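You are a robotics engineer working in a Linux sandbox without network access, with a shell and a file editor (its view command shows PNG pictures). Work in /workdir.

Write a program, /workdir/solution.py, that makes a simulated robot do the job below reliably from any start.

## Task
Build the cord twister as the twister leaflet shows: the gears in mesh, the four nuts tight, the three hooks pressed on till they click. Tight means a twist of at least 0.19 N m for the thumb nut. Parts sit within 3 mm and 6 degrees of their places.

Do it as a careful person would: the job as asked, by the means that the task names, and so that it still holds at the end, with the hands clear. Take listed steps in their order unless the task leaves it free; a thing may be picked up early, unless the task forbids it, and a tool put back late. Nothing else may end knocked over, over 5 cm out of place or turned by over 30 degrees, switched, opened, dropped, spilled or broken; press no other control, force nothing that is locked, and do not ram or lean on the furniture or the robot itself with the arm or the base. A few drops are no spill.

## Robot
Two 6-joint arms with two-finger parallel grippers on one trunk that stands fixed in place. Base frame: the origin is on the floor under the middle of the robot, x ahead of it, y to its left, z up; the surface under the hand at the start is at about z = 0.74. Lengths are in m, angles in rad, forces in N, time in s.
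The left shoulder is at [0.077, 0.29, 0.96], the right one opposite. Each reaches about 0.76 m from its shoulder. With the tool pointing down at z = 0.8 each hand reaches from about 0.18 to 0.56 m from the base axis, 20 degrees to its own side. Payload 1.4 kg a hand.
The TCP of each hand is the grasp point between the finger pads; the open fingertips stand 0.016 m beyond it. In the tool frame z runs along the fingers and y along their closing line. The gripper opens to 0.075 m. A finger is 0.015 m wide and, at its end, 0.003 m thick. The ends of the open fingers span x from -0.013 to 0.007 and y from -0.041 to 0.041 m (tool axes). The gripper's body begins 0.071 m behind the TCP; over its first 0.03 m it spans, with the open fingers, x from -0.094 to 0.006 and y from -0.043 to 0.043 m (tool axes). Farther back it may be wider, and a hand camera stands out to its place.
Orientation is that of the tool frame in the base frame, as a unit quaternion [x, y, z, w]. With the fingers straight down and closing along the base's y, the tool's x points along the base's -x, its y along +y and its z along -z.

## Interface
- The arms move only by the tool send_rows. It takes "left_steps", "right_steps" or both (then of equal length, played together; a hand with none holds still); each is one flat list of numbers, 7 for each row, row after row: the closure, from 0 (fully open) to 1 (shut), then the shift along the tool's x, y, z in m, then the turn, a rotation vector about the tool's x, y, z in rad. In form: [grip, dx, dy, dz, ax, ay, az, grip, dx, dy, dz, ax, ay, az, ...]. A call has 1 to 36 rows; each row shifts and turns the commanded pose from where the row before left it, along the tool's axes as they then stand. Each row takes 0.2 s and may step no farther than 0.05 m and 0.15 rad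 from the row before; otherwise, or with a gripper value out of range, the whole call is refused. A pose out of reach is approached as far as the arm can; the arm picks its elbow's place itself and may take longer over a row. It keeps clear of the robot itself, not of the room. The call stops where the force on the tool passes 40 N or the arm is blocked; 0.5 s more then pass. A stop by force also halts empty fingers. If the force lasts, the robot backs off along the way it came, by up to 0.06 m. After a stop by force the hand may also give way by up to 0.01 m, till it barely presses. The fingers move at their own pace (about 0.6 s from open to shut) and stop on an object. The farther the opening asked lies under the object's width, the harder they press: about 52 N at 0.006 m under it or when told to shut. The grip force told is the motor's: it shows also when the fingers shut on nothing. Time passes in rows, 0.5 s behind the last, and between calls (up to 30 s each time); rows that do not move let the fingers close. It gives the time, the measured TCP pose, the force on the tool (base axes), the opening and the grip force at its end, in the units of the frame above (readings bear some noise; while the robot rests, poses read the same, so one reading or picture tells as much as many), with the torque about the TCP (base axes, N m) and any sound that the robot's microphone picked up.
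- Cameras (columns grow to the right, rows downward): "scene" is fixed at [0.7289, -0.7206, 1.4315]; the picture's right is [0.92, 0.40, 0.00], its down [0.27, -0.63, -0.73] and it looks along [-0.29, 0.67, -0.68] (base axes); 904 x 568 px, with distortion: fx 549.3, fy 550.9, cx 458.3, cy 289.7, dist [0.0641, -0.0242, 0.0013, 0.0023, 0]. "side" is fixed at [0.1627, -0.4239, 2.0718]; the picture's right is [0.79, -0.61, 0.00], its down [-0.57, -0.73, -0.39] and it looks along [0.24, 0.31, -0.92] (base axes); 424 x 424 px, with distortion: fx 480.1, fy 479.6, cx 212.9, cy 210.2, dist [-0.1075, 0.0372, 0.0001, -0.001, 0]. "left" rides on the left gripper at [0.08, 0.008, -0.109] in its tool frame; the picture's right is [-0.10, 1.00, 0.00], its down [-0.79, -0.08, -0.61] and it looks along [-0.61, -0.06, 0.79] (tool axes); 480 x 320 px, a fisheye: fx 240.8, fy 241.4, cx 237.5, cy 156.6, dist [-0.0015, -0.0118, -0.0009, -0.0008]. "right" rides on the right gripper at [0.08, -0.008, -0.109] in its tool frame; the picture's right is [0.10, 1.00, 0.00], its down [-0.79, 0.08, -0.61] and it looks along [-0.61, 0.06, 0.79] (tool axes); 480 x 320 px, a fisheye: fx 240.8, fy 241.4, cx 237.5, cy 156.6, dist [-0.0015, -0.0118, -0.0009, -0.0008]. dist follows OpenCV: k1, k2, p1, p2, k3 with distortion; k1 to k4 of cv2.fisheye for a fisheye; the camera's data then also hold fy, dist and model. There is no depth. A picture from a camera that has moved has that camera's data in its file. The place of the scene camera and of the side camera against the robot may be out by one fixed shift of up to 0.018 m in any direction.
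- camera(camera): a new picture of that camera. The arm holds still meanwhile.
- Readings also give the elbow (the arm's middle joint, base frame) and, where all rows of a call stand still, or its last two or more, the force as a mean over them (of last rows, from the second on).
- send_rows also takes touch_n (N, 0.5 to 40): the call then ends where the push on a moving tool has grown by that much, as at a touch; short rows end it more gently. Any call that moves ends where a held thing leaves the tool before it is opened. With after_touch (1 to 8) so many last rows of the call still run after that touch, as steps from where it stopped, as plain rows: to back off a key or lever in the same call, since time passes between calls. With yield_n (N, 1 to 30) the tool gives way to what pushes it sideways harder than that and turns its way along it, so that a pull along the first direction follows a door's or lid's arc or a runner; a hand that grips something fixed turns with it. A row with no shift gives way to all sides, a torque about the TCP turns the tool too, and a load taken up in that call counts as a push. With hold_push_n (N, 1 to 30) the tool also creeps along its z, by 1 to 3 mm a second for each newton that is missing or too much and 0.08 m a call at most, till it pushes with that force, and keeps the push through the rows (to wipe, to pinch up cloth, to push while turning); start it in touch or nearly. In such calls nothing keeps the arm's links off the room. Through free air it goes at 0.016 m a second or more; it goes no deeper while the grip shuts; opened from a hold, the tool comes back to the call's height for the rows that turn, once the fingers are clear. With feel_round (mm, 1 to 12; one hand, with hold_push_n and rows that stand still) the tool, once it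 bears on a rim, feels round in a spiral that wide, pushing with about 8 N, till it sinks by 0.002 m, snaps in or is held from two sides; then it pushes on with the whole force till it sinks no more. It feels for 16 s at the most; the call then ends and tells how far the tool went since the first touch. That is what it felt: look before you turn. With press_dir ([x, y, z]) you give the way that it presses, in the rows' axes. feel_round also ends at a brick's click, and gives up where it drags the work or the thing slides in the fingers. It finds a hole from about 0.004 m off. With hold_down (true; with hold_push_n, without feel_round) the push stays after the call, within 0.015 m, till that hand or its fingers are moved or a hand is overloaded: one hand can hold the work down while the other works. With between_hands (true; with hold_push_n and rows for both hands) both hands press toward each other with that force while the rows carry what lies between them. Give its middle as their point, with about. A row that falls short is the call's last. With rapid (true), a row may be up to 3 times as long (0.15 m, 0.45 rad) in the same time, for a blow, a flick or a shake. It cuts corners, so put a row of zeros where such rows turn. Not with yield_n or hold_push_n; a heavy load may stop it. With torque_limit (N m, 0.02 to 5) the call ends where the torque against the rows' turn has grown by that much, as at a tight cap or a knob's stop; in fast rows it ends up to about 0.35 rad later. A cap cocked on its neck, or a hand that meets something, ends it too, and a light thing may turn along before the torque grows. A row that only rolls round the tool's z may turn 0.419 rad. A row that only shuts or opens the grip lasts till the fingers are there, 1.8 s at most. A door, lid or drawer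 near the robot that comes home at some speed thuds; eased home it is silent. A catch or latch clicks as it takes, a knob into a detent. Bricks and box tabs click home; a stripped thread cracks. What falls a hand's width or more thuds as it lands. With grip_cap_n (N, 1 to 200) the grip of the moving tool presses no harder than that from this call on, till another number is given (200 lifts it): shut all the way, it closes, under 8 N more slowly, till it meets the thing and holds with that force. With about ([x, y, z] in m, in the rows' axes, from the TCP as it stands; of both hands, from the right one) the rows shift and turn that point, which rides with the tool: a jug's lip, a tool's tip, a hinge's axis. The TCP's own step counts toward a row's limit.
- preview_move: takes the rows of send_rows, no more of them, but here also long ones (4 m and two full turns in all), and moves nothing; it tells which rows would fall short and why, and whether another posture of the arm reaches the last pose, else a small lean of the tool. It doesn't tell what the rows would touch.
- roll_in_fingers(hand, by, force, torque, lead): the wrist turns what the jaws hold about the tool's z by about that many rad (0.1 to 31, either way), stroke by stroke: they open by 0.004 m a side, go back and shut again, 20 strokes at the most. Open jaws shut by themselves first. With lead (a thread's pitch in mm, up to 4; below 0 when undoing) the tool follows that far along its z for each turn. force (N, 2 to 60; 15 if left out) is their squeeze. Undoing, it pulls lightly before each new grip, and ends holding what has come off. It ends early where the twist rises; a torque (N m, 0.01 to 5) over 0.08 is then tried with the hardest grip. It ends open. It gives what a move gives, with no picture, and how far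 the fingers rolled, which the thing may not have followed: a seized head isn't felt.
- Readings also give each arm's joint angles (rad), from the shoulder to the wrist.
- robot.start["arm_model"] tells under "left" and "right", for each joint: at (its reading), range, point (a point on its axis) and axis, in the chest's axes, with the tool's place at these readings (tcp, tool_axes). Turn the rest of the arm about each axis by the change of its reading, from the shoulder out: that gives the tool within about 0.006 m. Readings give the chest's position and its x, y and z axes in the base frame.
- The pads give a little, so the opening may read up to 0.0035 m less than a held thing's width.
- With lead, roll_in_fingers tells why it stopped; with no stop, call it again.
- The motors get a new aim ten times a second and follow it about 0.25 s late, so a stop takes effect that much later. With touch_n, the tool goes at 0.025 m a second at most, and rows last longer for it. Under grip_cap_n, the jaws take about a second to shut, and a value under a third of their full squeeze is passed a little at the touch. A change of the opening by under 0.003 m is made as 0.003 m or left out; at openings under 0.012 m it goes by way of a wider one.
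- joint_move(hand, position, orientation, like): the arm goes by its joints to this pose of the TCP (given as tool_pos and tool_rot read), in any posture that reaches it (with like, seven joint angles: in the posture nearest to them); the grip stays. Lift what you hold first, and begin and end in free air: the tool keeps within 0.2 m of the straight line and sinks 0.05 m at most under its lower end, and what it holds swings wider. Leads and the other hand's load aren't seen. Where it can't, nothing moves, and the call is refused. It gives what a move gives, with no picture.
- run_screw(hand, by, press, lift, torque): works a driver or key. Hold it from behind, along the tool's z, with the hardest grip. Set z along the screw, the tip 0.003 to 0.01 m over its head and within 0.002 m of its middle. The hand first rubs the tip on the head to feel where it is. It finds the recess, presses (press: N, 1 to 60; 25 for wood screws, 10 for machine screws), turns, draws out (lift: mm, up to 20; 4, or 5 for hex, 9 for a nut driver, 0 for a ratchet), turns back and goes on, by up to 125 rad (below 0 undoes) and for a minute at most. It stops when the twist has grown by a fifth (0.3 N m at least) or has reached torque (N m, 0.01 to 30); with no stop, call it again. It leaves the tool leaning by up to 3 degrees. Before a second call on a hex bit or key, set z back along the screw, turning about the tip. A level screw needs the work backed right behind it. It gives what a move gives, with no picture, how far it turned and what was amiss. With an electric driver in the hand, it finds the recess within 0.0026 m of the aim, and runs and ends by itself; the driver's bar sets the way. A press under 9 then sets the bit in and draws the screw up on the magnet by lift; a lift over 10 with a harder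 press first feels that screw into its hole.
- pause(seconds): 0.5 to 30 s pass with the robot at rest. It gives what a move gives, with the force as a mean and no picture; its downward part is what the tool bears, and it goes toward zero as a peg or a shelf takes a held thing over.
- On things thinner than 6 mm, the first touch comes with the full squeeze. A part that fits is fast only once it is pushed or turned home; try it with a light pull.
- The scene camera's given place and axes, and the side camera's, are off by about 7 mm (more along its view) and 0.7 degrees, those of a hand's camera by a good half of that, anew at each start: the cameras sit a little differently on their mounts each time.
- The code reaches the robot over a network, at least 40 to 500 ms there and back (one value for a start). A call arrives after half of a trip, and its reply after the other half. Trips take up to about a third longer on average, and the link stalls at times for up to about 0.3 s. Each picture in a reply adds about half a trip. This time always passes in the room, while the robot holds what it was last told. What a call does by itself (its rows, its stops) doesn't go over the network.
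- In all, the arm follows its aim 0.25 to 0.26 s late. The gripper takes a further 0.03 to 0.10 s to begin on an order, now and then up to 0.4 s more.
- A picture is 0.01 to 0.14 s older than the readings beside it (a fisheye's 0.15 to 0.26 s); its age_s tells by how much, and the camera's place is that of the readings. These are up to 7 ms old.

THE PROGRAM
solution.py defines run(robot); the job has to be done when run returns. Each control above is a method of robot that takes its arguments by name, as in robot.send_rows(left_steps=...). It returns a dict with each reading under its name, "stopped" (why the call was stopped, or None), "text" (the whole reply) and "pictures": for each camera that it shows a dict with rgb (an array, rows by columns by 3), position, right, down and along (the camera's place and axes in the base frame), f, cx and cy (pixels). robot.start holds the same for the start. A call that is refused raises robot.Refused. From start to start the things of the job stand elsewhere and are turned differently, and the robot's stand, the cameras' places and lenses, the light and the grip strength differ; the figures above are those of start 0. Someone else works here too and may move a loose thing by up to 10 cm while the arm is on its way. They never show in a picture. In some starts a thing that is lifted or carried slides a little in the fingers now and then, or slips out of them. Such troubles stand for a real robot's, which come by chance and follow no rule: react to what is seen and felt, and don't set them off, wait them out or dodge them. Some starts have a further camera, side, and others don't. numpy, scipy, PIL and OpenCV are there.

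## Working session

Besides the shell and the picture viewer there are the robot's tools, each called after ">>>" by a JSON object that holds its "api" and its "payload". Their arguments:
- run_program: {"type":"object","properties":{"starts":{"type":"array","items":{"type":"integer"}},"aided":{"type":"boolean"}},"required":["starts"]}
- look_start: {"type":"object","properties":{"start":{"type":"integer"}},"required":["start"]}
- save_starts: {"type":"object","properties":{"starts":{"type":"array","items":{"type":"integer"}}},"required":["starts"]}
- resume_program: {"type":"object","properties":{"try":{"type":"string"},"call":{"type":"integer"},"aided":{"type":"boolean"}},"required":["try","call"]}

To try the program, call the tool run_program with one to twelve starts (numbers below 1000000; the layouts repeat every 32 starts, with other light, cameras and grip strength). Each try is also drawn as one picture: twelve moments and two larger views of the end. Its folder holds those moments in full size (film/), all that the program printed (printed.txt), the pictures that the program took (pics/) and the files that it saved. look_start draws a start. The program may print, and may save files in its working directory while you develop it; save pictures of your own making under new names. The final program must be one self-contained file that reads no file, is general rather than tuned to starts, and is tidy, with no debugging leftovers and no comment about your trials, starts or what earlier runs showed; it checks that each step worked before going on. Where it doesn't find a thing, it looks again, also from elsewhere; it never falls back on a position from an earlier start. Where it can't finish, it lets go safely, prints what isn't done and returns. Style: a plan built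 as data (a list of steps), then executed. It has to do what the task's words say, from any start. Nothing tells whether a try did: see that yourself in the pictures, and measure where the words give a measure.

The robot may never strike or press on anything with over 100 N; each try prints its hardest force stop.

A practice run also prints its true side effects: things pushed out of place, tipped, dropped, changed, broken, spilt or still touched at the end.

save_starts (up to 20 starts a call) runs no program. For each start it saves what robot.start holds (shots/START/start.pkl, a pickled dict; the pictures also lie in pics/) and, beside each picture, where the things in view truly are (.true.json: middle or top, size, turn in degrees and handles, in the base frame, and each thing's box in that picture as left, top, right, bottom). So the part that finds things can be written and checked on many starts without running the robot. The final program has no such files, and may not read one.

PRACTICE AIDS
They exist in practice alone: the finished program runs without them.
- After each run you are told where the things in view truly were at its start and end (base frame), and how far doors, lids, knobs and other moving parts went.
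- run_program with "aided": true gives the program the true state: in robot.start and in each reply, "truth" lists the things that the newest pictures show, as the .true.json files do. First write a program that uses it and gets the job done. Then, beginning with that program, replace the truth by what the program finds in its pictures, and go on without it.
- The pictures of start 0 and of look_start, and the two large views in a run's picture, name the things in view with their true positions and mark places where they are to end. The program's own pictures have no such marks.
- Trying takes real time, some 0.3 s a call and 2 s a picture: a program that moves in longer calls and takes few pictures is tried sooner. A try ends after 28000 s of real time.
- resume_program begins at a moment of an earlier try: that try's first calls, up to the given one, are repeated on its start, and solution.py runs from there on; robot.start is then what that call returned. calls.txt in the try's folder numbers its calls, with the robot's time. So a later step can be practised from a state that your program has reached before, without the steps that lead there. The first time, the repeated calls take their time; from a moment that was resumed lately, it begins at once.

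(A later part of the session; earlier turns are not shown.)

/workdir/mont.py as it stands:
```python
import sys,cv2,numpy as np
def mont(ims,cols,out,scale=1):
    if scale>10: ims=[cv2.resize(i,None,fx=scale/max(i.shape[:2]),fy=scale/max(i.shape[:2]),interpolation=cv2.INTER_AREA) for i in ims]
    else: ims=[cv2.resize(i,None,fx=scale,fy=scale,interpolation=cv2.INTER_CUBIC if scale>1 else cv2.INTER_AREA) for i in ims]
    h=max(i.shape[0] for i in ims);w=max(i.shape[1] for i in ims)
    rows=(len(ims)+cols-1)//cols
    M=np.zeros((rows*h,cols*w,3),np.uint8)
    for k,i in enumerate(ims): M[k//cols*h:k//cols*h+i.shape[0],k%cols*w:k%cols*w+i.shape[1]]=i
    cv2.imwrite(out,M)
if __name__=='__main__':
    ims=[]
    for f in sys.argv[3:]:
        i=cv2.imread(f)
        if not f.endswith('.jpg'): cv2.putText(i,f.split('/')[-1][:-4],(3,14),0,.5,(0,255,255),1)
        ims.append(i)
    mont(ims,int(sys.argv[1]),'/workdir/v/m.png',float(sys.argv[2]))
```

```bash
cd /workdir && cat src/m_handle.py src/z_plan.py dev/h.py
```

```text
# ---------------------------------------------------------------- picking up and setting down

def carried(tool, old, new, teeth=0):
    """The tool pose that stands to a round part at the frame new as it stood to it at the frame old."""
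    rotation = turn(align(old[:3, 2], new[:3, 2]))
    if teeth:
        spin = heading(new[:3, :3].T @ rotation @ old[:3, 0])
        rotation = turn(-wrap(spin, 2 * np.pi / teeth) * new[:3, 2]) @ rotation
    return pose(rotation, new[:3, 3] - rotation @ old[:3, 3]) @ tool


class Handler(Finder):
    """Picks parts up and sets them down, watching them with the hand cameras."""

    def pick(self, part, move):
        hand, kind = move.hand, part.kind

        def grasp(body):
            return carried(move.pick, part.frame, body.frame, kind.teeth * kind.meshes)

        hand.gap = move.width + SPARE_GAP
        self.travel(hand, shifted(move.pick, HOVER * move.pick_way), rest=3)
        seen, score, _ = track(part, hand.look(), self.others(part))
        if score > LEAST_FIT and np.linalg.norm((seen.middle - part.middle)[:2]) > 8 * MM:
            self.parts[self.parts.index(part)] = self.settled(kind, seen)
            raise Trouble(f"the {kind.name} lies elsewhere than it seemed to")
        part.unsure = True
        if score < LEAST_FIT:
            raise Trouble(f"the {kind.name} is not where it was")
        hand.exit = shifted(grasp(seen), HOVER * move.pick_way)
        for steps in ((33, 26, 19, 14), (9, 4, 0)):
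            hand.go([shifted(grasp(seen), s * MM * move.pick_way) for s in steps], rest=3)
            closer, score, share = track(Body(part.shape, seen.frame, seen.doubt + spread(0.6 * MM, 0.2 * DEG)),
                                         hand.look(), self.others(part))
            if score < 0.6 * LEAST_FIT and share > 0.4:
                raise Trouble(f"the {kind.name} is not between the fingers")
            seen = closer if score > LEAST_FIT else seen
        hand.settle(grasp(seen), 1.2 * MM, 2)
        before = inverse(hand.frame) @ seen.frame
        hand.set_gap(0, rest=2, grip_cap_n=7)
        hand.set_gap(0, rest=2, grip_cap_n=200)
        if abs(hand.width + 1.5 * MM - move.width) > 3 * MM:
            found = hand.width
            hand.set_gap(max(move.width, found) + SPARE_GAP)
            raise Trouble(f"the fingers closed to {found / MM:.0f} mm on the {kind.name}")
        self.take(hand, part, before)
        load = hand.balls(hand.width, hand.load)[len(hand.balls(hand.width)):]
        lifts = shifted(hand.aim, np.outer([35, 50, 65], UP) * MM)
        hand.exit = lifts[np.argmax(clearance(load, lifts, self.others()) > 3 * MM)]
        hand.withdraw()
        self.inspect(hand, hand.look())

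    def take(self, hand, part, frame):
        """Notes the part as held. The pads centre it and bring its axis into their plane."""
        axis = frame[:3, 2] * [1, 0, 1]
        nearest = frame[:3, 3] - frame[:3, 2] * (frame[:3, 3] @ frame[:3, 2])
        frame = shifted(swung(frame, nearest, align(frame[:3, 2], axis)), [0, -nearest[1], 0])
        spin = np.outer(unit(axis), unit(axis)) * ((3 if part.kind.teeth else 20) * DEG) ** 2
        doubt = spread(np.array([0.8, 0.3, 0.8]) * MM, np.array([0.5, 1.5, 0.5]) * DEG)
        hand.load = Body(part.shape, frame, doubt + block_diag(np.zeros((3, 3)), spin))
        hand.part, hand.grip = part, hand.width
        self.parts.remove(part)

    def inspect(self, hand, shot):
        """Brings the pose of the held part up to date; it may have slid or turned between the pads."""
        if hand.width < hand.grip - 4 * MM:
            raise Trouble(f"the {hand.part.kind.name} has slipped from the fingers")
        load, view = hand.load, shot.from_tool()
        others = [Body(b.shape, inverse(shot.tool) @ b.frame) for b in self.others()]
        steady = spread(np.array([0.3, 0.05, 0.3]) * MM, 0.3 * DEG)
        best, score, _ = track(Body(load.shape, load.frame, load.doubt + steady), view, others)
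        if score < 1.3 * GOOD_FIT:
            loose = spread(np.array([3, 0.1, 3]) * MM, np.array([1, 5, 1]) * DEG)
            to_beat = 1.2 * view.evidence(best, others) + 3
            for angle in np.radians([0, -10, 10, -22, 22]):
                slid = Body(load.shape, swung(load.frame, 5 * MM * UP, [0, angle, 0]), load.doubt + loose)
                body, slid_score, _ = track(slid, view, others)
                evidence = view.evidence(body, others) * (1 - 0.3 * abs(difference(body.frame, load.frame)[4]))
                if evidence > to_beat:
                    best, score, to_beat = body, slid_score, evidence
        if score > 0.8 * LEAST_FIT:
            hand.load = best

    def let_go(self, hand, way):
        """Opens the fingers and leaves the part along the way."""
        part = hand.part
        part.frame, part.unsure = hand.frame @ hand.load.frame, True
        hand.load = hand.part = None
        self.parts.append(part)
        hand.exit = shifted(hand.aim, HOVER * way)
        hand.set_gap(hand.grip + 1.5 * MM + SPARE_GAP, rest=1)
        hand.withdraw()

    def set_down(self, hand, tool, way):
        """Lowers the part to where the tool pose has it, till the bench bears it."""
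        self.travel(hand, shifted(tool, 14 * MM * UP))
        hand.exit = hand.aim
        hand.lower(tool[2, 3] - 14 * MM)
        hand.ease()
        self.let_go(hand, way)

    def free_spots(self, *skip):
        """Roomy places on the mat: the handiest one for each hand, and for both."""
        x, y = grid(np.arange(-175, 100, 12), np.arange(-290, 291, 12))
        points = self.on_bench(np.c_[x, y], -30)
        room = np.min([body.distance(points + 12 * MM * UP, 0.12) for body in self.others(*skip)], 0)
        strain = np.array([abs(np.linalg.norm((points - hand.arm.root)[:, :2], axis=1) - 0.4) for hand in self.hands])
        costs = [reach / 0.1 + 4 * (1 - room / 0.12) ** 2 + 9 * (room < 35 * MM) for reach in (*strain, strain.max(0))]
        spots = []
        for cost in costs:
            if all(np.linalg.norm(points[cost.argmin()] - spot) > 30 * MM for spot in spots):
                spots.append(points[cost.argmin()])
        return spots

    def put_away(self, hand):
        """Sets the held part down on a free spot, in whatever way the hand can."""
        kind, spots = hand.part.kind, self.free_spots()
        gentle = [frame for spot in spots for frame in resting_frames(kind, spot)[0]]
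        turns = about("z", np.radians(np.arange(0, 360, 20))) @ tool_axes(0, np.radians([[0], [25], [50]]))
        anyhow = [laid_on(kind.shape, axes, spot) for spot in spots for axes in turns.reshape(-1, 3, 3) @ hand.load.frame[:3, :3]]
        for frames in (gentle, anyhow):
            stances = Stances([hand], kind, np.array(frames), inverse(hand.load.frame)[None], np.array([hand.grip]))
            stances.check(np.arange(len(stances.cost)), self.obstacles)
            if np.isfinite(stances.cost).any():
                best = stances.cost.argmin()
                return self.set_down(hand, stances.tools[best], stances.ways[best])
        raise Trouble(f"there is no place to set the {kind.name} down")

    def free_hands(self):
        """Brings both hands into free air with nothing in them."""
        for hand in self.hands:
            if hand.part and hand.width < hand.grip - 4 * MM:
                self.let_go(hand, UP)
            if not hand.part and hand.gap < MM:
                hand.set_gap(hand.width + STROKE_GAP, grip_cap_n=200)
            hand.withdraw()
            if hand.part:
                self.inspect(hand, hand.look())
                self.put_away(hand)

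    def regain(self):
        """Frees the hands and finds every part that is missing or may have moved."""
        self.free_hands()
        for part in [part for part in self.parts if part.unsure]:
            self.look_anew(part)
        for kind in KINDS:
            self.find_again(kind)


# ---------------------------------------------------------------- the plan

def make_plan():
    """The steps in the leaflet's order, each as its name, the Builder's method and that method's arguments."""
    plan = [("find the base", Builder.find_station), ("find the parts", Builder.take_stock),
            ("set the drive gear in", Builder.fit, Seat(DRIVE, 0, 0, -21.8, 34))]
    plan += [(f"mesh small gear {n}", Builder.fit, Seat(PINION, x, y, 0.5, 11.7)) for n, (x, y) in enumerate(BUSHES[1:], 1)]
    plan += [(f"slide spacer {n} on", Builder.fit, Seat(SLEEVE, x, y, 0, STUD_TOP)) for n, (x, y) in enumerate(STUDS, 1)]
    plan += [("put the cover on", Builder.fit, Seat(LID, 0, 0, 35.5, 18.8))]
    for n, (x, y) in enumerate(STUDS, 1):
        seat = Seat(THUMB_NUT, x, y, 39.7, 14.6, thread=6.2)
        plan += [(f"set nut {n} on", Builder.fit, seat), (f"tighten nut {n}", Builder.tighten, seat)]
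    plan += [(f"press hook {n} on", Builder.fit, Seat(STRAND_HOOK, x, y, 43.5, 9.5)) for n, (x, y) in enumerate(BUSHES[1:], 1)]
    return plan


def carry_out(builder, name, action, *arguments):
    """Does one step; after any trouble it frees the hands, looks anew and tries again. Tells whether it is done."""
    for attempt in range(6):
        try:
            if attempt and builder.base:
                builder.regain()
            action(builder, *arguments)
            return True
        except (Trouble, builder.robot.Refused) as trouble:
            print(f"{name}: {trouble}")
    return False


def clear_hands(builder):
    builder.free_hands()
    for hand in builder.hands:
        builder.park(hand)


def run(robot):
    builder, plan = Builder(robot), make_plan()
    while plan and carry_out(builder, *plan[0]):
        plan.pop(0)
    carry_out(builder, "clear the hands", clear_hands)
    print("Not done: " + ", ".join(step[0] for step in plan) if plan else "The cord twister is built.")
# full-plan harness with logs and checkpoints. set RESUME={start:(try,step)} / STOP before exec
exec(open('/workdir/dev/rt.py').read())
START=int(os.getcwd().split('start')[-1])
def _things(r):
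    t=r.last_truth;return t['things'] if isinstance(t,dict) else (t or [])
def nearest_truth(r,kind,c):
    T=[t for t in _things(r) if KINDS_BY.get(t['name']) is kind]
    if not T: return 'no truth'
    t=min(T,key=lambda t:np.linalg.norm(np.array(t['centre'])-c));return f"TRUE {mm(np.array(t['centre'])-c,0)} tilt {t['tilt']} yaw {t['yaw']}"
def wrapfn(owner,name,after=None,before=None,quiet=False):
    f=getattr(owner,name)
    def g(*a,**k):
        if before: before(*a,**k)
        v=VERBOSE[0];t0=time.process_time()
        if quiet: VERBOSE[0]=0
        try: r=f(*a,**k)
        finally: VERBOSE[0]=v
        if after: after(r,time.process_time()-t0,*a,**k)
        return r
    g.__name__=f.__name__;g.__qualname__=f.__qualname__;g.__module__=f.__module__;setattr(owner,name,g)
def ov(shot,body,others,tag):
    n=len(TRACKS);TRACKS.append(0);os.makedirs('ov',exist_ok=True)
    half=min(200,int(max(body.shape.radius*1.3,.03)*240/np.linalg.norm(body.middle-shot.eye)));z=max(2,int(round(150/half)))
    im=draw(shot,[body],z,others,centre=body.middle,half=half,gamma=.75);cv2.putText(im,f'{n} {tag}',(3,14),0,.5,(0,255,255));cv2.imwrite(f'ov/{n:03d}.jpg',im);return n
def tiltof(T): return round(float(np.degrees(np.arctan2(-T[2,0],-T[2,2]))))
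def _id(r,t,kind,place,level,shots,others):
    n=[ov(s,_track(Body(kind.shape,r[0].frame,spread(.003,.01)),s,others)[0],others,f'id {r[1]:.2f}') for s in shots]
    os.makedirs('id',exist_ok=True);dump((kind,place,level,shots,others,_things(ROBOT[0])),f'id/{n[0]:03d}.pkl')
    say(f'  IDENT ov{n} {kind.name} at {mm(r[0].middle,0)} asked {mm(place,0)} sc {r[1]:.2f} tilt {dg(np.arccos(r[0].frame[2,2]),0)} head {dg(heading(r[0].frame[:3,2]),0)} {t:.1f}s',nearest_truth(ROBOT[0],kind,r[0].middle))
wrapfn(M,'identify',_id,quiet=True);wrapfn(M,'follow',quiet=True)
def _pm(m,t,hands,part,goals,spots,obs):
    say(f'  PLAN {part.kind.name} at {mm(part.middle,0)} spots {len(spots)} {t:.1f}s ->',m and f'{m.hand.side} cost {m.cost:.1f} w {m.width*1e3:.0f} tilt {tiltof(m.pick)}>{tiltof(m.put)} final {m.final} to {mm(m.goal[:3,3],0)}')
wrapfn(M,'plan_move',_pm)
_ins={}
def _insb(c,hand,shot):
    _ins['f']=hand.load.frame;os.makedirs('ins',exist_ok=True);dump((hand.load,hand.part.kind,shot,c.others(),_things(ROBOT[0])),f'ins/{len(TRACKS):03d}.pkl')
def _insa(r,t,c,hand,shot):
    v=shot.from_tool();o=[Body(b.shape,inverse(shot.tool)@b.frame) for b in c.others()];sc,sh=v.match(hand.load,o)
    say(f'  INSPECT ov{ov(v,hand.load,o,"held")} sc {sc:.2f} sh {sh:.2f} moved {pdiff(hand.load.frame,_ins["f"])} at {mm(hand.load.frame[:3,3])} tilt {dg(np.arccos((shot.tool@hand.load.frame)[2,2]))}',nearest_truth(ROBOT[0],hand.part.kind,apply(shot.tool,hand.load.middle)))
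wrapfn(M.Handler,'inspect',_insa,_insb,quiet=True)
def _ga(r,t,c,part,seat,shot):
    B=c.sight_base.__wrapped__(c,shot) if 0 else _sb[0];b=Body(part.shape,B@inverse(c.base.frame)@part.frame)
    say(f'  GAUGE ov{ov(shot,b,c.others(part),"gauge")} {part.kind.name} h {r and round(r*1e3,1)} sc {shot.match(b,c.others(part))[0]:.2f}',nearest_truth(ROBOT[0],part.kind,part.middle))
wrapfn(M.Builder,'gauge',_ga,quiet=True)
_sb=[None]
def _sba(r,t,c,shot): _sb[0]=r.frame;say('  SIGHT',pdiff(r.frame,c.base.frame),mm(np.sqrt(np.diag(r.doubt))[:3]))
wrapfn(M.Builder,'sight_base',_sba,quiet=True)
wrapfn(M.Builder,'plan_strokes',lambda r,t,c,n:say(f'  STROKES {r[0].side} tilt {tiltof(r[1])} at {mm(r[1][:3,3])} {dg(r[2])}..{dg(r[3])} {t:.1f}s'))
wrapfn(M.Builder,'line_up',lambda r,t,c,h,s,tool,height:say('  LINED',pdiff(h.frame,r)))
wrapfn(M.Builder,'slide_on',lambda r,t,c,h,s,tool,rest:say('  SLID',r,pdiff(h.frame,tool),'rest',mm(rest)))
wrapfn(M.Builder,'press_on',lambda r,t,c,h,tool:say('  PRESSED',r,pdiff(h.frame,tool)))
wrapfn(M.Builder,'jiggle',before=lambda c,h,r,t:(say('  JIGGLE',mm(r)),NOTE.append('jig')))
_lowf=M.Hand.lower
def _low(h,bottom,step=.0025,line=None):
    if line is None: return _lowf(h,bottom,step)
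    tr=[];go=h.go
    def g(*a,**k): go(*a,**k);tr.append(difference(h.frame@h.load.frame,line@h.load.frame))
    h.go=g
    try: r=_lowf(h,bottom,step,line)
    finally: del h.go
    fr=[d for d in tr if d[2]>-.001] or tr[:1]
    say(f'  TAP {h.part.kind.name} {"blocked" if r else "IN"} free {mm(fr[-1][:3])} {dg(fr[-1][3:])} end {mm(tr[-1][:3])} tilt {tiltof(h.frame)}');NOTE.append('x' if r else h.part.kind.name[-5:]);return r
_low.__name__='lower';M.Hand.lower=_low
ROBOT=[None];NOTE=[]
def _print(*a): say('!!!',*a);print(f'#{ROBOT[0].n}',*a)
M.print=_print
def run(robot):
    t0=time.time();res=globals().get('RESUME',{}).get(START);VERBOSE[0]=2
    if res:
        d=f'/workdir/runs/{res[0]}_start{START}';n=int([l for l in open(d+'/log.txt') if l.startswith(f'== checkpoint {res[1]} ')][-1].split()[4])
        robot=Spy(robot,n);builder,k=undump(f'{d}/cp_{res[1]}.pkl',robot),res[1]
        plan=builder.plan
    else:
        robot=Spy(robot);builder=Builder(robot);plan=builder.plan=M.make_plan();k=0
    ROBOT[0]=robot
    try:
        if 'experiment' in globals(): return experiment(robot,builder,plan)
        while plan and k<globals().get('STOP',99):
            dump(builder,f'cp_{k}.pkl');say(f'== checkpoint {k} call {robot.n} {plan[0][0]} real {time.time()-t0:.0f} cpu {time.process_time():.0f}')
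            if not M.carry_out(builder,*plan[0]): break
            plan.pop(0);k+=1
        dump(builder,f'cp_{k}e.pkl');say(f'== checkpoint {k}e call {robot.n}')
        M.carry_out(builder,'clear',M.clear_hands)
    except Exception:
        say(traceback.format_exc());print(traceback.format_exc().split('\n')[-2:])
    print('left',len(plan),plan and plan[0][0],' '.join(NOTE),f'calls {robot.n} real {time.time()-t0:.0f} cpu {time.process_time():.0f} MB {__import__("resource").getrusage(0).ru_maxrss//1024}')
```

```bash
cd /workdir && cat src/n_build.py
```

```text
# ---------------------------------------------------------------- assembly

class Seat:
    """Where a part belongs, in mm: its origin in the base's axes, how far above that it meets its mate, and how much
    of that way is screwed."""

    def __init__(self, kind, x, y, z, depth, thread=0):
        self.kind, self.place, self.depth, self.thread = kind, np.array([x, y, z]) * MM, depth * MM, thread * MM


# Rounds of offsets (mm) at which a part is tried on its mate; before each round the hand looks again.
TAPS = [[(0, 0)] * 2] + [[(0, 0)] + list(ring_marks(0, 0, 0, reach, 9)[first::2, :2])
                         for reach, first in ((0.9, 0), (1.5, 1), (2.3, 0), (1.2, 1))]
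PITCH = 1 * MM
TIGHT = 0.28
# The grips (N) at which the fingers slip on a nut before its thread can come to harm.
RUNNING_GRIP, FINAL_GRIP = 30, 45
STROKE_GAP, STROKE_STEP = 14 * MM, 0.22
BRISK = dict(rapid=True, twist=0.3)
# The springs of the joints, in N m per rad.
SPRINGS = np.array([200, 550, 200, 12, 12, 12.0])


class Builder(Handler):
    """Fits the parts to their seats."""

    def fitted(self, kind):
        return [part for part in self.parts if part.kind is kind and part.seat]

    def sight_base(self, shot):
        """The base as this shot places it; once the cover is on and hides it, by way of the cover."""
        hand, mark = shot.hand, (self.fitted(LID) or [self.base])[0]
        held = [Body(hand.load.shape, shot.tool @ hand.load.frame)] if hand.load else []
        guess = Body(mark.shape, mark.frame, spread(1.5 * MM, 0.3 * DEG))
        body, score, _ = track(guess, shot, self.others(mark) + held)
        if score < LEAST_FIT or np.linalg.norm(body.middle - mark.middle) > 4.5 * MM:
            body = guess
        return Body(BASE, body.frame @ inverse(mark.frame) @ self.base.frame, body.doubt)

    def seat_frame(self, seat, base):
        """The frame of a seated part; a small gear is turned so that its teeth fall between the drive gear's."""
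        spin = 0.0
        if seat.kind is PINION:
            side, drive = heading(seat.place), heading((inverse(self.base.frame) @ self.fitted(DRIVE)[0].frame)[:3, 0])
            spin = side + np.pi + (side - drive) * DRIVE.teeth / PINION.teeth + np.pi / PINION.teeth
        return base @ pose(about("z", spin), seat.place)

    def gauge(self, part, seat, shot):
        """How far the shot shows the part above its seat, and None if not on the seat's axis. Notes its pose."""
        base = self.sight_base(shot)
        spin = about("z", heading((inverse(self.base.frame) @ part.frame)[:3, 0]))
        doubt = spread(np.array([0.4, 0.4, 2.5]) * MM, np.array([0.7, 0.7, 4]) * DEG) + base.doubt
        tries = [track(Body(part.shape, base.frame @ pose(spin, seat.place + height * UP), doubt), shot, self.others(part))
                 for height in np.array([0, 5, 10]) * MM]
        body, score, _ = max(tries, key=lambda found: found[1])
        if score < LEAST_FIT:
            return None
        local = inverse(base.frame) @ body.frame
        height = local[2, 3] - seat.place[2]
        part.frame = self.base.frame @ pose(about("z", heading(local[:3, 0])), seat.place + np.clip(height, 0, seat.thread) * UP)
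        return height

    def is_seated(self, part, seat, shots, high):
        """Whether the part stands on the seat's axis, less than high above it. Looks again before it says no."""
        for count in range(1, 4):
            if len(shots) < count:
                shots.append(self.look_at(part.middle, 0.11 + 1.5 * max(part.shape.radius, 0.04), unlike=shots, skip=[part]))
            height = self.gauge(part, seat, shots[-1])
            if height is not None and -2.5 * MM < height < high + 2.2 * MM:
                part.seat, part.unsure = seat, False
                return True
        return False

    def choose(self, seat):
        """The part that is easiest to bring to the seat, and its next move."""
        kind = seat.kind
        goal = shifted(self.seat_frame(seat, self.base.frame), seat.thread * UP)
        goals = [(goal, 0)] + [(shifted(goal, 12 * MM * UP), 0.4)] * (kind is SLEEVE)
        loose = sorted((part for part in self.parts if part.kind is kind and not part.seat),
                       key=lambda part: np.linalg.norm(part.middle - goal[:3, 3]))
        options = []
        for regrasp, good_enough in ((False, 3), (True, 7)):
            for part in loose:
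                move = plan_move(self.hands, part, goals, self.free_spots(part) if regrasp else [],
                                 lambda hand: self.obstacles(hand, [part]))
                options += [(move.cost, part, move)] if move else []
                if move and move.cost < good_enough:
                    break
            if any(cost < good_enough + 2 for cost, _, _ in options):
                break
        if not options:
            raise Trouble(f"no hand can bring a {kind.name} to its place")
        return min(options, key=lambda option: option[0])[1:]

    def fit(self, seat):
        """Brings a part to the seat, by way of free spots if it has to be taken anew."""
        middle = apply(self.seat_frame(seat, self.base.frame), seat.kind.shape.middle)
        for part in self.parts:
            if part.kind is seat.kind and np.linalg.norm(part.middle - middle) < 12 * MM:
                if part.seat or self.is_seated(part, seat, [], seat.thread):
                    return
        for _ in range(4):
            part, move = self.choose(seat)
            self.pick(part, move)
            if move.final:
                return self.insert(move, seat)
            hand = move.hand
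            self.set_down(hand, carried(move.put, move.put @ hand.load.frame, move.goal), move.put_way)
            self.look_anew(part)
        raise Trouble(f"the {seat.kind.name} does not come to lie so that it can be fitted")

    def line_up(self, hand, seat, tool, height):
        """Holds the part at the height above the seat, on its axis. Gives the tool pose that would seat it."""
        kind = seat.kind
        for _ in range(4):
            shot = hand.look()
            self.inspect(hand, shot)
            if kind is PINION:
                self.gauge(self.fitted(DRIVE)[0], self.fitted(DRIVE)[0].seat, shot)
            goal = self.seat_frame(seat, self.sight_base(shot).frame)
            tool = carried(tool, tool @ hand.load.frame, goal, kind.teeth * kind.meshes)
            self.check_room(hand, shifted(tool, min(seat.depth, 12 * MM) * UP))
            miss = difference(shifted(tool, height * UP), hand.frame)
            hand.settle(shifted(tool, height * UP), 1.5 * MM, 2)
            if np.linalg.norm(miss[:3]) < 5 * MM and np.linalg.norm(miss[3:]) < 2 * DEG:
                break
        return tool

    def check_room(self, hand, tool):
        if hand.margin(tool) < 0 or clearance(hand.balls(hand.width), tool[None], self.obstacles(hand))[0] < -2 * MM:
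            raise Trouble(f"the {hand.part.kind.name} sits askew in the fingers")

    def insert(self, move, seat):
        hand, part, kind = move.hand, move.hand.part, seat.kind
        if move.goal[2, 2] < 0:
            hand.load.frame = flipped(hand.load.frame, kind)
        goal = self.seat_frame(seat, self.base.frame)
        tool = carried(move.put, move.put @ hand.load.frame, goal, kind.teeth * kind.meshes)
        self.check_room(hand, shifted(tool, min(seat.depth, 12 * MM) * UP))
        self.travel(hand, shifted(tool, (seat.depth + 12 * MM) * UP), rest=3)
        rest = max(move.goal[2, 3] - goal[2, 3], 0) if move.goal[2, 2] > 0 else 12 * MM
        for offsets in TAPS:
            tool = self.line_up(hand, seat, tool, seat.depth + 11 * MM)
            hand.exit = hand.aim
            if self.enter(hand, seat, tool, offsets):
                if self.press_on(hand, tool) if kind is STRAND_HOOK else self.slide_on(hand, seat, tool, rest):
                    break
            hand.withdraw()
        else:
            raise Trouble(f"the {kind.name} does not go into its place")
        self.let_go(hand, move.put_way)
        if not self.is_seated(part, seat, [hand.look()], seat.thread):
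            raise Trouble(f"the {kind.name} is not in its place")

    def enter(self, hand, seat, tool, offsets):
        """Taps the part on its mate, at the offsets from where it seems to fit, till it sinks in."""
        rim, above = shifted(tool, seat.depth * UP), hand.aim
        for count, offset in enumerate(offsets):
            if count:
                hand.go([shifted(above, np.r_[offset, 0] * MM)], rest=1, stride=8 * MM)
            if not hand.lower(rim[2, 3] - 4.5 * MM, line=shifted(rim, np.r_[offset, 1.5] * MM)):
                return True
        return False

    def slide_on(self, hand, seat, tool, rest):
        """Lowers the part along its mate till it is at the height rest over the seat. Tells whether it got there."""
        floor = tool[2, 3] + rest
        for reach in (0, 1, 1.7, 2.5):
            if reach:
                self.jiggle(hand, reach * MM, 5 * DEG * reach * (seat.kind is PINION))
            if not hand.lower(floor + 10 * MM, 7 * MM):
                hand.lower(floor - 3 * MM)
            if np.linalg.norm(difference(hand.frame @ hand.load.frame, tool @ hand.load.frame)[:2]) > 5 * MM:
                break
            if hand.frame[2, 3] < floor + 3.5 * MM:
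                hand.ease()
                return True
        return False

    def jiggle(self, hand, reach, twist):
        """Moves the held part round in a small circle and turns it to and fro, without easing off."""
        aim, centre = hand.aim, (hand.frame @ hand.load.frame)[:3, 3]
        hand.go([shifted(swung(aim, centre, twist * np.sin(angle) * UP), reach * np.r_[np.cos(angle), np.sin(angle), 0])
                 for angle in np.linspace(0, 2 * np.pi, 13)] + [aim], rest=2)

    def press_on(self, hand, tool):
        """Presses the hook on with a growing force that is kept upright, till it clicks. Tells whether it did."""
        hand.lower(tool[2, 3] + 2 * MM)
        start = hand.frame
        origin = (start @ hand.load.frame)[:3, 3]
        clicked = False
        for push in (4, 6, 8, 10, 12, 14, 16, 18, 20, 22, 24, 26, 28, 30):
            mouth = (hand.frame @ hand.load.frame)[:3, 3]
            lack = push * UP + 1000 * (mouth - origin) * [1, 1, 0] - hand.force
            joints = hand.joints(hand.frame)
            _, slope = jacobian(lambda s: (hand.frame_at(joints + s) @ hand.load.frame)[:3, 3], np.zeros(6))
            aim = hand.frame_at(hand.joints(hand.aim) - slope.T @ (lack * [0.6, 0.6, 0.8]) / SPRINGS)
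            stopped = hand.play([swung(aim, mouth, 0.7 * difference(start, hand.frame)[3:])], rest=2, stride=0.01, twist=0.04)
            clicked = any(sound in hand.reply["text"] for sound in ("snap", "click"))
            if clicked or stopped:
                break
        hand.ease()
        return clicked

    def plan_strokes(self, nut):
        """The hand, its grasp of the nut and the headings between which it can turn that the farthest."""
        yaws = np.radians(np.arange(180, -181, -5))
        frames = pose(about("z", yaws), nut.frame[:3, 3])
        low = shifted(frames, (self.seat_frame(nut.seat, self.base.frame)[2, 3] - nut.frame[2, 3]) * UP)
        options = []
        for hand in self.hands:
            for grasp, flaw in zip(THUMB_NUT.grasps, THUMB_NUT.flaws):
                if grasp[2, 2] < -0.3 and grasp[2, 0] < 0.3:
                    free = np.minimum(hand.margin(low @ grasp), hand.margin(shifted(frames @ grasp, 20 * MM * UP))) > 0.05
                    options.append((stroke_cost(yaws[longest_run(free)], grasp, flaw), hand, grasp, flaw, free))
        best = (np.inf,)
        for cost, hand, grasp, flaw, free in sorted(options, key=lambda option: option[0]):
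            if cost >= best[0]:
                break
            balls, bodies = hand.balls(THUMB_NUT.widths[0] + STROKE_GAP), self.obstacles(hand, [nut])
            free[free] = clearance(balls, low[free] @ grasp, bodies) > 2 * MM
            span = yaws[longest_run(free)]
            span = span[max(0, (len(span) - 25) // 2):][:25]
            best = min(best, (stroke_cost(span, grasp, flaw), hand, grasp, span), key=lambda option: option[0])
        if np.isinf(best[0]):
            raise Trouble("no hand can turn the nut")
        return best[1], best[2], best[3][0], best[3][-1]

    def tighten(self, seat):
        """Runs the nut down stroke by stroke, and then turns it slowly till it is tight."""
        self.fit(seat)
        nut = next(part for part in self.parts if part.seat is seat)
        hand, grasp, first, last = self.plan_strokes(nut)
        width, seated = THUMB_NUT.widths[0], self.seat_frame(seat, self.base.frame)[:3, 3]
        wide = width + STROKE_GAP

        def tools(start, end):
            yaws = np.linspace(start, end, 2 + int(abs(end - start) / STROKE_STEP))[1:]
            return list(pose(about("z", yaws), nut.frame[:3, 3]) @ grasp)

        def twist():
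            return hand.torque[2] + np.cross(hand.frame[:3, 3] - seated, hand.force)[2]

        def take_anew(yaw, squeeze):
            frames = [hand.aim] + tools(yaw, first) + tools(first, first) * 2
            hand.go(frames, gaps=[wide] * (len(frames) - 1) + [0], grip_cap_n=squeeze, **BRISK)
            if abs(hand.width + 1.5 * MM - width) > 3 * MM:
                nut.seat, nut.unsure = None, True
                raise Trouble(f"the fingers closed to {hand.width / MM:.0f} mm on the nut")

        def swing(start, end, **options):
            """Turns the nut. Gives the heading that it got to, and whether it was stopped."""
            stopped = hand.play(tools(start, end), rest=2, **options)
            yaw = start + wrap(heading((hand.frame @ inverse(grasp))[:3, 0]) - start)
            nut.frame[2, 3] = max(nut.frame[2, 3] - PITCH * (start - yaw) / (2 * np.pi), seated[2])
            hand.exit = shifted(hand.aim, 30 * MM * UP)
            return yaw, stopped

        def comes_tight():
            twists = []
            for yaw in np.arange(first - 5 * DEG, max(last, first - 36 * DEG), -5 * DEG):
                swing(yaw, yaw)
                twists.append(twist())
                if len(twists) > 2 and min(twists[-2:]) > TIGHT:
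                    return yaw, True
            return yaw, False

        hand.gap, yaw = wide, first
        self.travel(hand, shifted(tools(first, first)[0], 25 * MM * UP))
        hand.exit = hand.aim
        hand.go(tools(first, first), stride=8 * MM)
        for _ in range(int(9 * 2 * np.pi / (first - last)) + 4):
            take_anew(yaw, RUNNING_GRIP)
            yaw, stopped = swing(first, last, torque_limit=0.2, **BRISK)
            if stopped or twist() > 0.6 * TIGHT:
                take_anew(yaw, FINAL_GRIP)
                yaw, tight = comes_tight()
                if tight:
                    break
        else:
            raise Trouble("the nut does not come tight")
        hand.set_gap(wide, rest=1, grip_cap_n=200)
        hand.withdraw()
        if not self.is_seated(nut, seat, [hand.look()], 0):
            raise Trouble("the nut binds before it is down")


def longest_run(flags):
    """The slice of the longest run of true flags."""
    edges = np.flatnonzero(np.diff(np.r_[0, flags, 0])).reshape(-1, 2)
    return slice(*max(edges, key=lambda run: run[1] - run[0], default=(0, 0)))


def stroke_cost(yaws, grasp, flaw):
    if len(yaws) < 5:
        return np.inf
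    return 2.1 / min(yaws[0] - yaws[-1], 2.1) + 2 * (1 + grasp[2, 2]) + 2 * flaw
```

```bash
cd /workdir && cat dev/rt.py dev/lg.sh dev/ed.py dev/off.py build.py; nproc; free -m
```

```text
# dev runtime: exec'd by the dev solution.py
import glob,sys,pickle,os,time,types,traceback
sys.path[:0]=['/workdir']
_src=''.join(open(f).read() for f in sorted(glob.glob('/workdir/src/*.py')))
open('program.py','w').write(_src)
M=types.ModuleType('prog');sys.modules['prog']=M
exec(compile(_src,os.path.abspath('program.py'),'exec'),M.__dict__)
globals().update({k:v for k,v in M.__dict__.items() if not k.startswith('__')})
np.set_printoptions(precision=4,suppress=True,linewidth=200)
_log=open('log.txt','a')
def say(*a): print(*a,file=_log,flush=True)
def mm(v,n=1): return (np.asarray(v)*1e3).round(n)
def dg(v,n=1): return np.degrees(v).round(n)
def pdiff(a,b): d=difference(a,b);return f'{mm(d[:3])}mm {dg(d[3:])}deg'
T0=time.time()
class Spy:
    def __init__(s,robot,calls=0):
        s.r=robot;s.start=robot.start;s.Refused=robot.Refused;s.n=calls;s.truth={};s.last_truth=robot.start.get('truth');s.verbose=True
    def __getstate__(s): return {'n':s.n}
    def __getattr__(s,name):
        if name.startswith('__') or name=='r': raise AttributeError(name)
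        def call(**kw):
            if time.time()-T0>globals().get('LIMIT',2400): raise TimeoutError('LIMIT')
            r=getattr(s.r,name)(**kw);s.n+=1
            if r.get('truth') is not None: s.last_truth=r['truth']
            if name=='camera': say(f'#{s.n} camera',kw['camera'])
            else:
                h='left' if 'left_steps' in kw or kw.get('hand')=='left' else 'right'
                o={k:(np.round(v,3).tolist() if not isinstance(v,(str,bool)) else v) for k,v in kw.items() if not k.endswith('_steps')}
                extra=[l for l in r['text'].split('\n') if not l.startswith(('left_','right_','time','chest','truth')) and l.strip() and 'joints allow' not in l]
                say(f"#{s.n} t={r['time']:.1f} {name[:9]} {h[0]} {len(kw.get(h+'_steps',[]))//7} {o or ''} p={mm(r[h+'_tool_pos'])} F={r[h+'_contact_force']} T={r[h+'_ft_torque']} w={r[h+'_grip_width']*1e3:.1f} g={r[h+'_gripper_force']}",' | '.join(extra)[:400])
            return r
        return call
def _shot_get(s):
    d=dict(s.__dict__);[d.pop(k,None) for k in('image','slant','grain')];return d
def _shot_set(s,d):
    s.__dict__.update(d);s.prepare()
M.Shot.__getstate__=_shot_get;M.Shot.__setstate__=_shot_set
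class _P(pickle.Pickler):
    def persistent_id(s,o):
        if isinstance(o,Spy): return 'robot'
        if isinstance(o,(M.Shape,getattr(M,'Kind',M.Shape))):
            for k,v in M.__dict__.items():
                if v is o: return k
def dump(o,f): _P(open(f,'wb')).dump(o)
def undump(f,robot=None):
    class U(pickle.Unpickler):
        def persistent_load(s,k): return robot if k=='robot' else M.__dict__[k]
    return U(open(f,'rb')).load()
def checkpoint(cell,name):
    dump(cell,f'cp_{name}.pkl');say(f'== checkpoint {name} call {cell.robot.n}')
def draw(shot,bodies,z=3,others=(),centre=None,half=60,gamma=1):
    im=cv2.resize(shot.rgb[:,:,::-1],None,fx=z,fy=z,interpolation=cv2.INTER_CUBIC)
    if gamma!=1: im=(255*(im/255.)**gamma).astype(np.uint8)
    for k,b in enumerate(bodies):
        for u in shot.outline(b,others)[1]: cv2.circle(im,tuple(int(round(x)) for x in (u+.5)*z-.5),1,[(255,0,255),(0,255,255),(255,255,0)][k%3],-1)
    if centre is not None:
        u=shot.pixels(centre) if len(centre)==3 else np.array(centre,float)
        im=cv2.getRectSubPix(im,(int(2*half*z),int(2*half*z)),tuple(np.clip(np.round(u*z),0,np.array(im.shape[1::-1])-1)))
    return im
from mont import mont
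KINDS_BY={'drive gear':DRIVE,'small gear':PINION,'spacer':SLEEVE,'thumb nut':THUMB_NUT,'strand hook':STRAND_HOOK,'gear cover':LID}
_track=M.track;TRACKS=[]
def _tr(body,shot,others=(),*a,**k):
    b,sc,sh=_track(body,shot,others,*a,**k)
    if VERBOSE[0]:
        name=[k for k,v in M.__dict__.items() if v is body.shape];name=name[0] if name else '?'
        n=len(TRACKS);TRACKS.append(0)
        say(f'    track{n} {name} sc {sc:.2f} sh {sh:.2f} moved {pdiff(b.frame,body.frame)} sd {mm(np.sqrt(np.diag(b.doubt))[:3])} at {mm(b.frame[:3,3])}')
        if VERBOSE[0]>1:
            os.makedirs('ov',exist_ok=True);half=min(200,int(max(body.shape.radius*1.3,.03)*240/np.linalg.norm(b.middle-shot.eye)))
            z=max(2,int(round(150/half)));im=draw(shot,[b],z,others,centre=b.middle,half=half,gamma=.75)
            cv2.imwrite(f'ov/{n:03d}.jpg',im)
    return b,sc,sh
VERBOSE=[0];M.track=_tr
def seed_truth(cell,T):
    for t in T:
        k=KINDS_BY[t['name']];R=about('z',np.radians(t['yaw']+(90 if k is LID else 0)))@about('y',np.radians(t['tilt']))
        cell.parts.append(Part(k,pose(R,np.array(t['centre'])-R@k.shape.middle),spread([.003,.003,.001],np.radians([.3,.3,3]))))
def seat_frame(cell,x,y,z): return cell.base.frame@pose(place=np.array([x,y,z])*MM)
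def klog(hand):
    q=hand.arm.joints(hand.reading);dq=hand.arm.joints(hand.command)-q
    _,J=jacobian(lambda s:difference(hand.arm.forward(q+s),hand.arm.forward(q)),np.zeros(6))
    tau=J.T@np.r_[hand.force,hand.reply[hand.side+'_ft_torque']]
    print(*dq,*tau,file=open('k.txt','a'))
#!/bin/bash
# lg.sh run_start from_cp to_cp [width]
awk -v a="== checkpoint $2 " -v b="== checkpoint $3 " 'index($0,a)==1{p=1} index($0,b)==1{p=0} p' /workdir/runs/$1/log.txt | grep -v "^#" | sed 's/  */ /g; s/\[ /[/g; s/ \]/]/g' | cut -c1-${4:-170}
import sys
def sub(f,old,new):
    p='/workdir/src/'+[x for x in __import__('os').listdir('/workdir/src') if x.startswith(f)][0] if len(f)==1 else '/workdir/'+f
    s=open(p).read()
    if s.count(old)!=1: print('!!! FAILED',f,s.count(old),old[:70]);return
    open(p,'w').write(s.replace(old,new))
def cut(f,start,end,new):
    p='/workdir/src/'+[x for x in __import__('os').listdir('/workdir/src') if x.startswith(f)][0] if len(f)==1 else '/workdir/'+f
    s=open(p).read()
    if s.count(start)!=1: print('!!! FAILED',f,s.count(start),start[:70]);return
    i=s.index(start);j=s.index(end,i+1) if end else len(s)
    open(p,'w').write(s[:i]+new+s[j:])
import os;os.makedirs('/tmp/w',exist_ok=True);os.chdir('/tmp/w')
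exec(open('/workdir/dev/rt.py').read())
def upright_crop(s,c,half,n=200,gamma=.75):
    w=unit(c-s.eye);r=unit(np.cross(w,UP));d=np.cross(w,r)
    xs=np.linspace(-half,half,n);Y,X=np.meshgrid(xs,xs,indexing='ij')
    im=s.sample(s.pixels(c+X[...,None]*r+Y[...,None]*d),s.rgb,cv2.INTER_CUBIC)[:,:,::-1].copy()
    im=(255*(im/255.)**gamma).astype(np.uint8)
    cv2.putText(im,'%d'%np.degrees(np.arcsin(-w[2])),(2,12),0,.4,(0,255,255));return im
import glob
src=''.join(open(f).read() for f in sorted(glob.glob('/workdir/src/*.py')))
import re
src=re.sub(r'\n+(# -{20,})',r'\n\n\n\1',src)
open('/workdir/solution.py','w').write(src)
print(src.count('\n'),'lines')
2
               total        used        free      shared  buff/cache   available
Mem:            3984         367        3452          13         407        3617
Swap:              0           0           0
```

```bash
cd /workdir && for s in 2 5 7 8 9 10 13 16; do echo "--- $s"; grep -h "^== \|!!!" runs/032_start$s/log.txt | cut -c1-110 | awk '{printf "%s | ", $0} END {print ""}' | sed 's/== checkpoint //g; s/ cpu [0-9]*//g' | cut -c1-1500; done
```

```text
--- 2
0 call 0 find the base real 0 | 1 call 57 find the parts real 65 | 2 call 155 set the drive gear in real 326 | 3 call 185 mesh small gear 1 real 366 | 4 call 215 mesh small gear 2 real 402 | 5 call 252 mesh small gear 3 real 441 | 6 call 301 slide spacer 1 on real 501 | 7 call 340 slide spacer 2 on real 564 | 8 call 375 slide spacer 3 on real 622 | 9 call 414 slide spacer 4 on real 683 | 10 call 452 put the cover on real 741 | 11 call 567 set nut 1 on real 905 | 12 call 622 tighten nut 1 real 967 | 13 call 671 set nut 2 on real 1147 | 14 call 700 tighten nut 2 real 1182 | 15 call 757 set nut 3 on real 1384 | 16 call 787 tighten nut 3 real 1430 | 17 call 839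 set nut 4 on real 1646 | 18 call 874 tighten nut 4 real 1689 | 19 call 922 press hook 1 on real 1914 | !!! press hook 1 on: the hook does not go into its place | 20 call 1181 press hook 2 on real 2426 | 21 call 1247 press hook 3 on real 2528 | 
--- 5
0 call 0 find the base real 0 | 1 call 53 find the parts real 69 | 2 call 143 set the drive gear in real 326 | 3 call 175 mesh small gear 1 real 370 | 4 call 200 mesh small gear 2 real 401 | 5 call 226 mesh small gear 3 real 437 | 6 call 252 slide spacer 1 on real 474 | 7 call 287 slide spacer 2 on real 535 | 8 call 321 slide spacer 3 on real 598 | 9 call 381 slide spacer 4 on real 694 | 10 call 420 put the cover on real 753 | 11 call 450 set nut 1 on real 803 | 12 call 479 tighten nut 1 real 854 | 13 call 556 set nut 2 on real 1189 | !!! set nut 2 on: the right hand was stopped: out of reach | !!! set nut 2 on: the right hand was stopped: out of reach | !!! set nut 2 on: the right hand was stopped: out of reach | !!! set nut 2 on: the right hand was stopped: out of reach | !!! set nut 2 on: the right hand was stopped: out of reach | !!! set nut 2 on: the right hand was stopped: out of reach | 13e call 618 | 
--- 7
0 call 0 find the base real 0 | 1 call 53 find the parts real 67 | 2 call 143 set the drive gear in real 318 | !!! set the drive gear in: the drive gear does not go into its place | 3 call 405 mesh small gear 1 real 692 | 4 call 468 mesh small gear 2 real 780 | 5 call 496 mesh small gear 3 real 823 | 6 call 527 slide spacer 1 on real 867 | 7 call 562 slide spacer 2 on real 917 | 8 call 598 slide spacer 3 on real 962 | 9 call 635 slide spacer 4 on real 1009 | 10 call 672 put the cover on real 1058 | 11 call 704 set nut 1 on real 1099 | 12 call 733 tighten nut 1 real 1139 | 13 call 781 set nut 2 on real 1337 | 14 call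 811 tighten nut 2 real 1373 | 15 call 874 set nut 3 on real 1785 | 16 call 913 tighten nut 3 real 1839 | 17 call 963 set nut 4 on real 2077 | 18 call 994 tighten nut 4 real 2120 | 
--- 8
0 call 0 find the base real 0 | 1 call 55 find the parts real 60 | 2 call 147 set the drive gear in real 301 | 3 call 181 mesh small gear 1 real 341 | 4 call 209 mesh small gear 2 real 375 | 5 call 272 mesh small gear 3 real 442 | 6 call 368 slide spacer 1 on real 563 | 7 call 403 slide spacer 2 on real 618 | 8 call 438 slide spacer 3 on real 672 | 9 call 475 slide spacer 4 on real 726 | 10 call 510 put the cover on real 788 | !!! put the cover on: the cover does not go into its place | 11 call 907 set nut 1 on real 1286 | 12 call 937 tighten nut 1 real 1323 | 13 call 996 set nut 2 on real 1788 | !!! set nut 2 on: the left hand did not get to its place: stopped in row 7 (left hand): the held thing left th | !!! set nut 2 on: the left hand was stopped: stopped in row 7 (left hand): the held thing left the tool; the c | !!! set nut 2 on: the thumb nut is not in its place | !!! set nut 2 on: the thumb nut is not in its place | !!! set nut 2 on: the thumb nut is not in its place | !!! set nut 2 on: the thumb nut is not in its place | 13e call 1216 | 
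--- 9
0 call 0 find the base real 0 | 1 call 61 find the parts real 70 | 2 call 157 set the drive gear in real 335 | !!! set the drive gear in: the left hand did not get to its place: stopped in row 5 (left hand): the held thin | !!! set the drive gear in: no hand can bring a drive gear to its place | !!! set the drive gear in: no hand can bring a drive gear to its place | !!! set the drive gear in: no hand can bring a drive gear to its place | !!! set the drive gear in: no hand can bring a drive gear to its place | !!! set the drive gear in: no hand can bring a drive gear to its place | 2e call 190 | 
--- 10
0 call 0 find the base real 0 | 1 call 55 find the parts real 72 | 2 call 143 set the drive gear in real 325 | 3 call 176 mesh small gear 1 real 369 | 4 call 205 mesh small gear 2 real 407 | 5 call 233 mesh small gear 3 real 440 | 6 call 261 slide spacer 1 on real 474 | 7 call 294 slide spacer 2 on real 529 | 8 call 331 slide spacer 3 on real 596 | 9 call 365 slide spacer 4 on real 662 | 10 call 402 put the cover on real 718 | 11 call 433 set nut 1 on real 761 | 12 call 516 tighten nut 1 real 893 | 13 call 579 set nut 2 on real 1129 | 14 call 700 tighten nut 2 real 1271 | 15 call 789 set nut 3 on real 1656 | 16 call 814 tighten nut 3 real 1696 | 17 call 872 set nut 4 on real 1961 | 18 call 907 tighten nut 4 real 2007 | 19 call 959 press hook 1 on real 2405 | 20 call 1022 press hook 2 on real 2511 | 21 call 1056 press hook 3 on real 2582 | !!! press hook 3 on: no hand can bring a hook to its place | !!! press hook 3 on: no hand can bring a hook to its place | !!! press hook 3 on: no hand can bring a hook to its place | !!! press hook 3 on: no hand can bring a hook to its place | !!! press hook 3 on: no hand can bring a hook to its place | !!! press hook 3 on: no hand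 can bring a hook to its place | 21e call 1056 | 
--- 13
0 call 0 find the base real 0 | 1 call 53 find the parts real 68 | 2 call 143 set the drive gear in real 316 | 3 call 177 mesh small gear 1 real 363 | 4 call 206 mesh small gear 2 real 404 | 5 call 235 mesh small gear 3 real 440 | 6 call 263 slide spacer 1 on real 482 | 7 call 300 slide spacer 2 on real 540 | 8 call 336 slide spacer 3 on real 609 | 9 call 372 slide spacer 4 on real 681 | 10 call 408 put the cover on real 734 | !!! put the cover on: the cover does not go into its place | 11 call 658 set nut 1 on real 1125 | 12 call 684 tighten nut 1 real 1159 | 13 call 737 set nut 2 on real 1384 | 14 call 784 tighten nut 2 real 1442 | 15 call 903 set nut 3 on real 2060 | 16 call 930 tighten nut 3 real 2104 | 17 call 997 set nut 4 on real 2419 | 18 call 1028 tighten nut 4 real 2461 | 
--- 16
0 call 0 find the base real 0 | 1 call 57 find the parts real 68 | 2 call 160 set the drive gear in real 373 | 3 call 194 mesh small gear 1 real 415 | 4 call 224 mesh small gear 2 real 446 | 5 call 252 mesh small gear 3 real 482 | 6 call 280 slide spacer 1 on real 517 | 7 call 332 slide spacer 2 on real 587 | 8 call 370 slide spacer 3 on real 647 | 9 call 406 slide spacer 4 on real 698 | 10 call 444 put the cover on real 739 | 11 call 476 set nut 1 on real 779 | !!! set nut 1 on: the thumb nut does not go into its place | 12 call 826 tighten nut 1 real 1166 | 13 call 874 set nut 2 on real 1388 | 14 call 920 tighten nut 2 real 1436 | 15 call 1012 set nut 3 on real 1996 | 16 call 1040 tighten nut 3 real 2035 | 17 call 1087 set nut 4 on real 2254 | 18 call 1118 tighten nut 4 real 2292 | 19 call 1169 press hook 1 on real 2519 | 
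```

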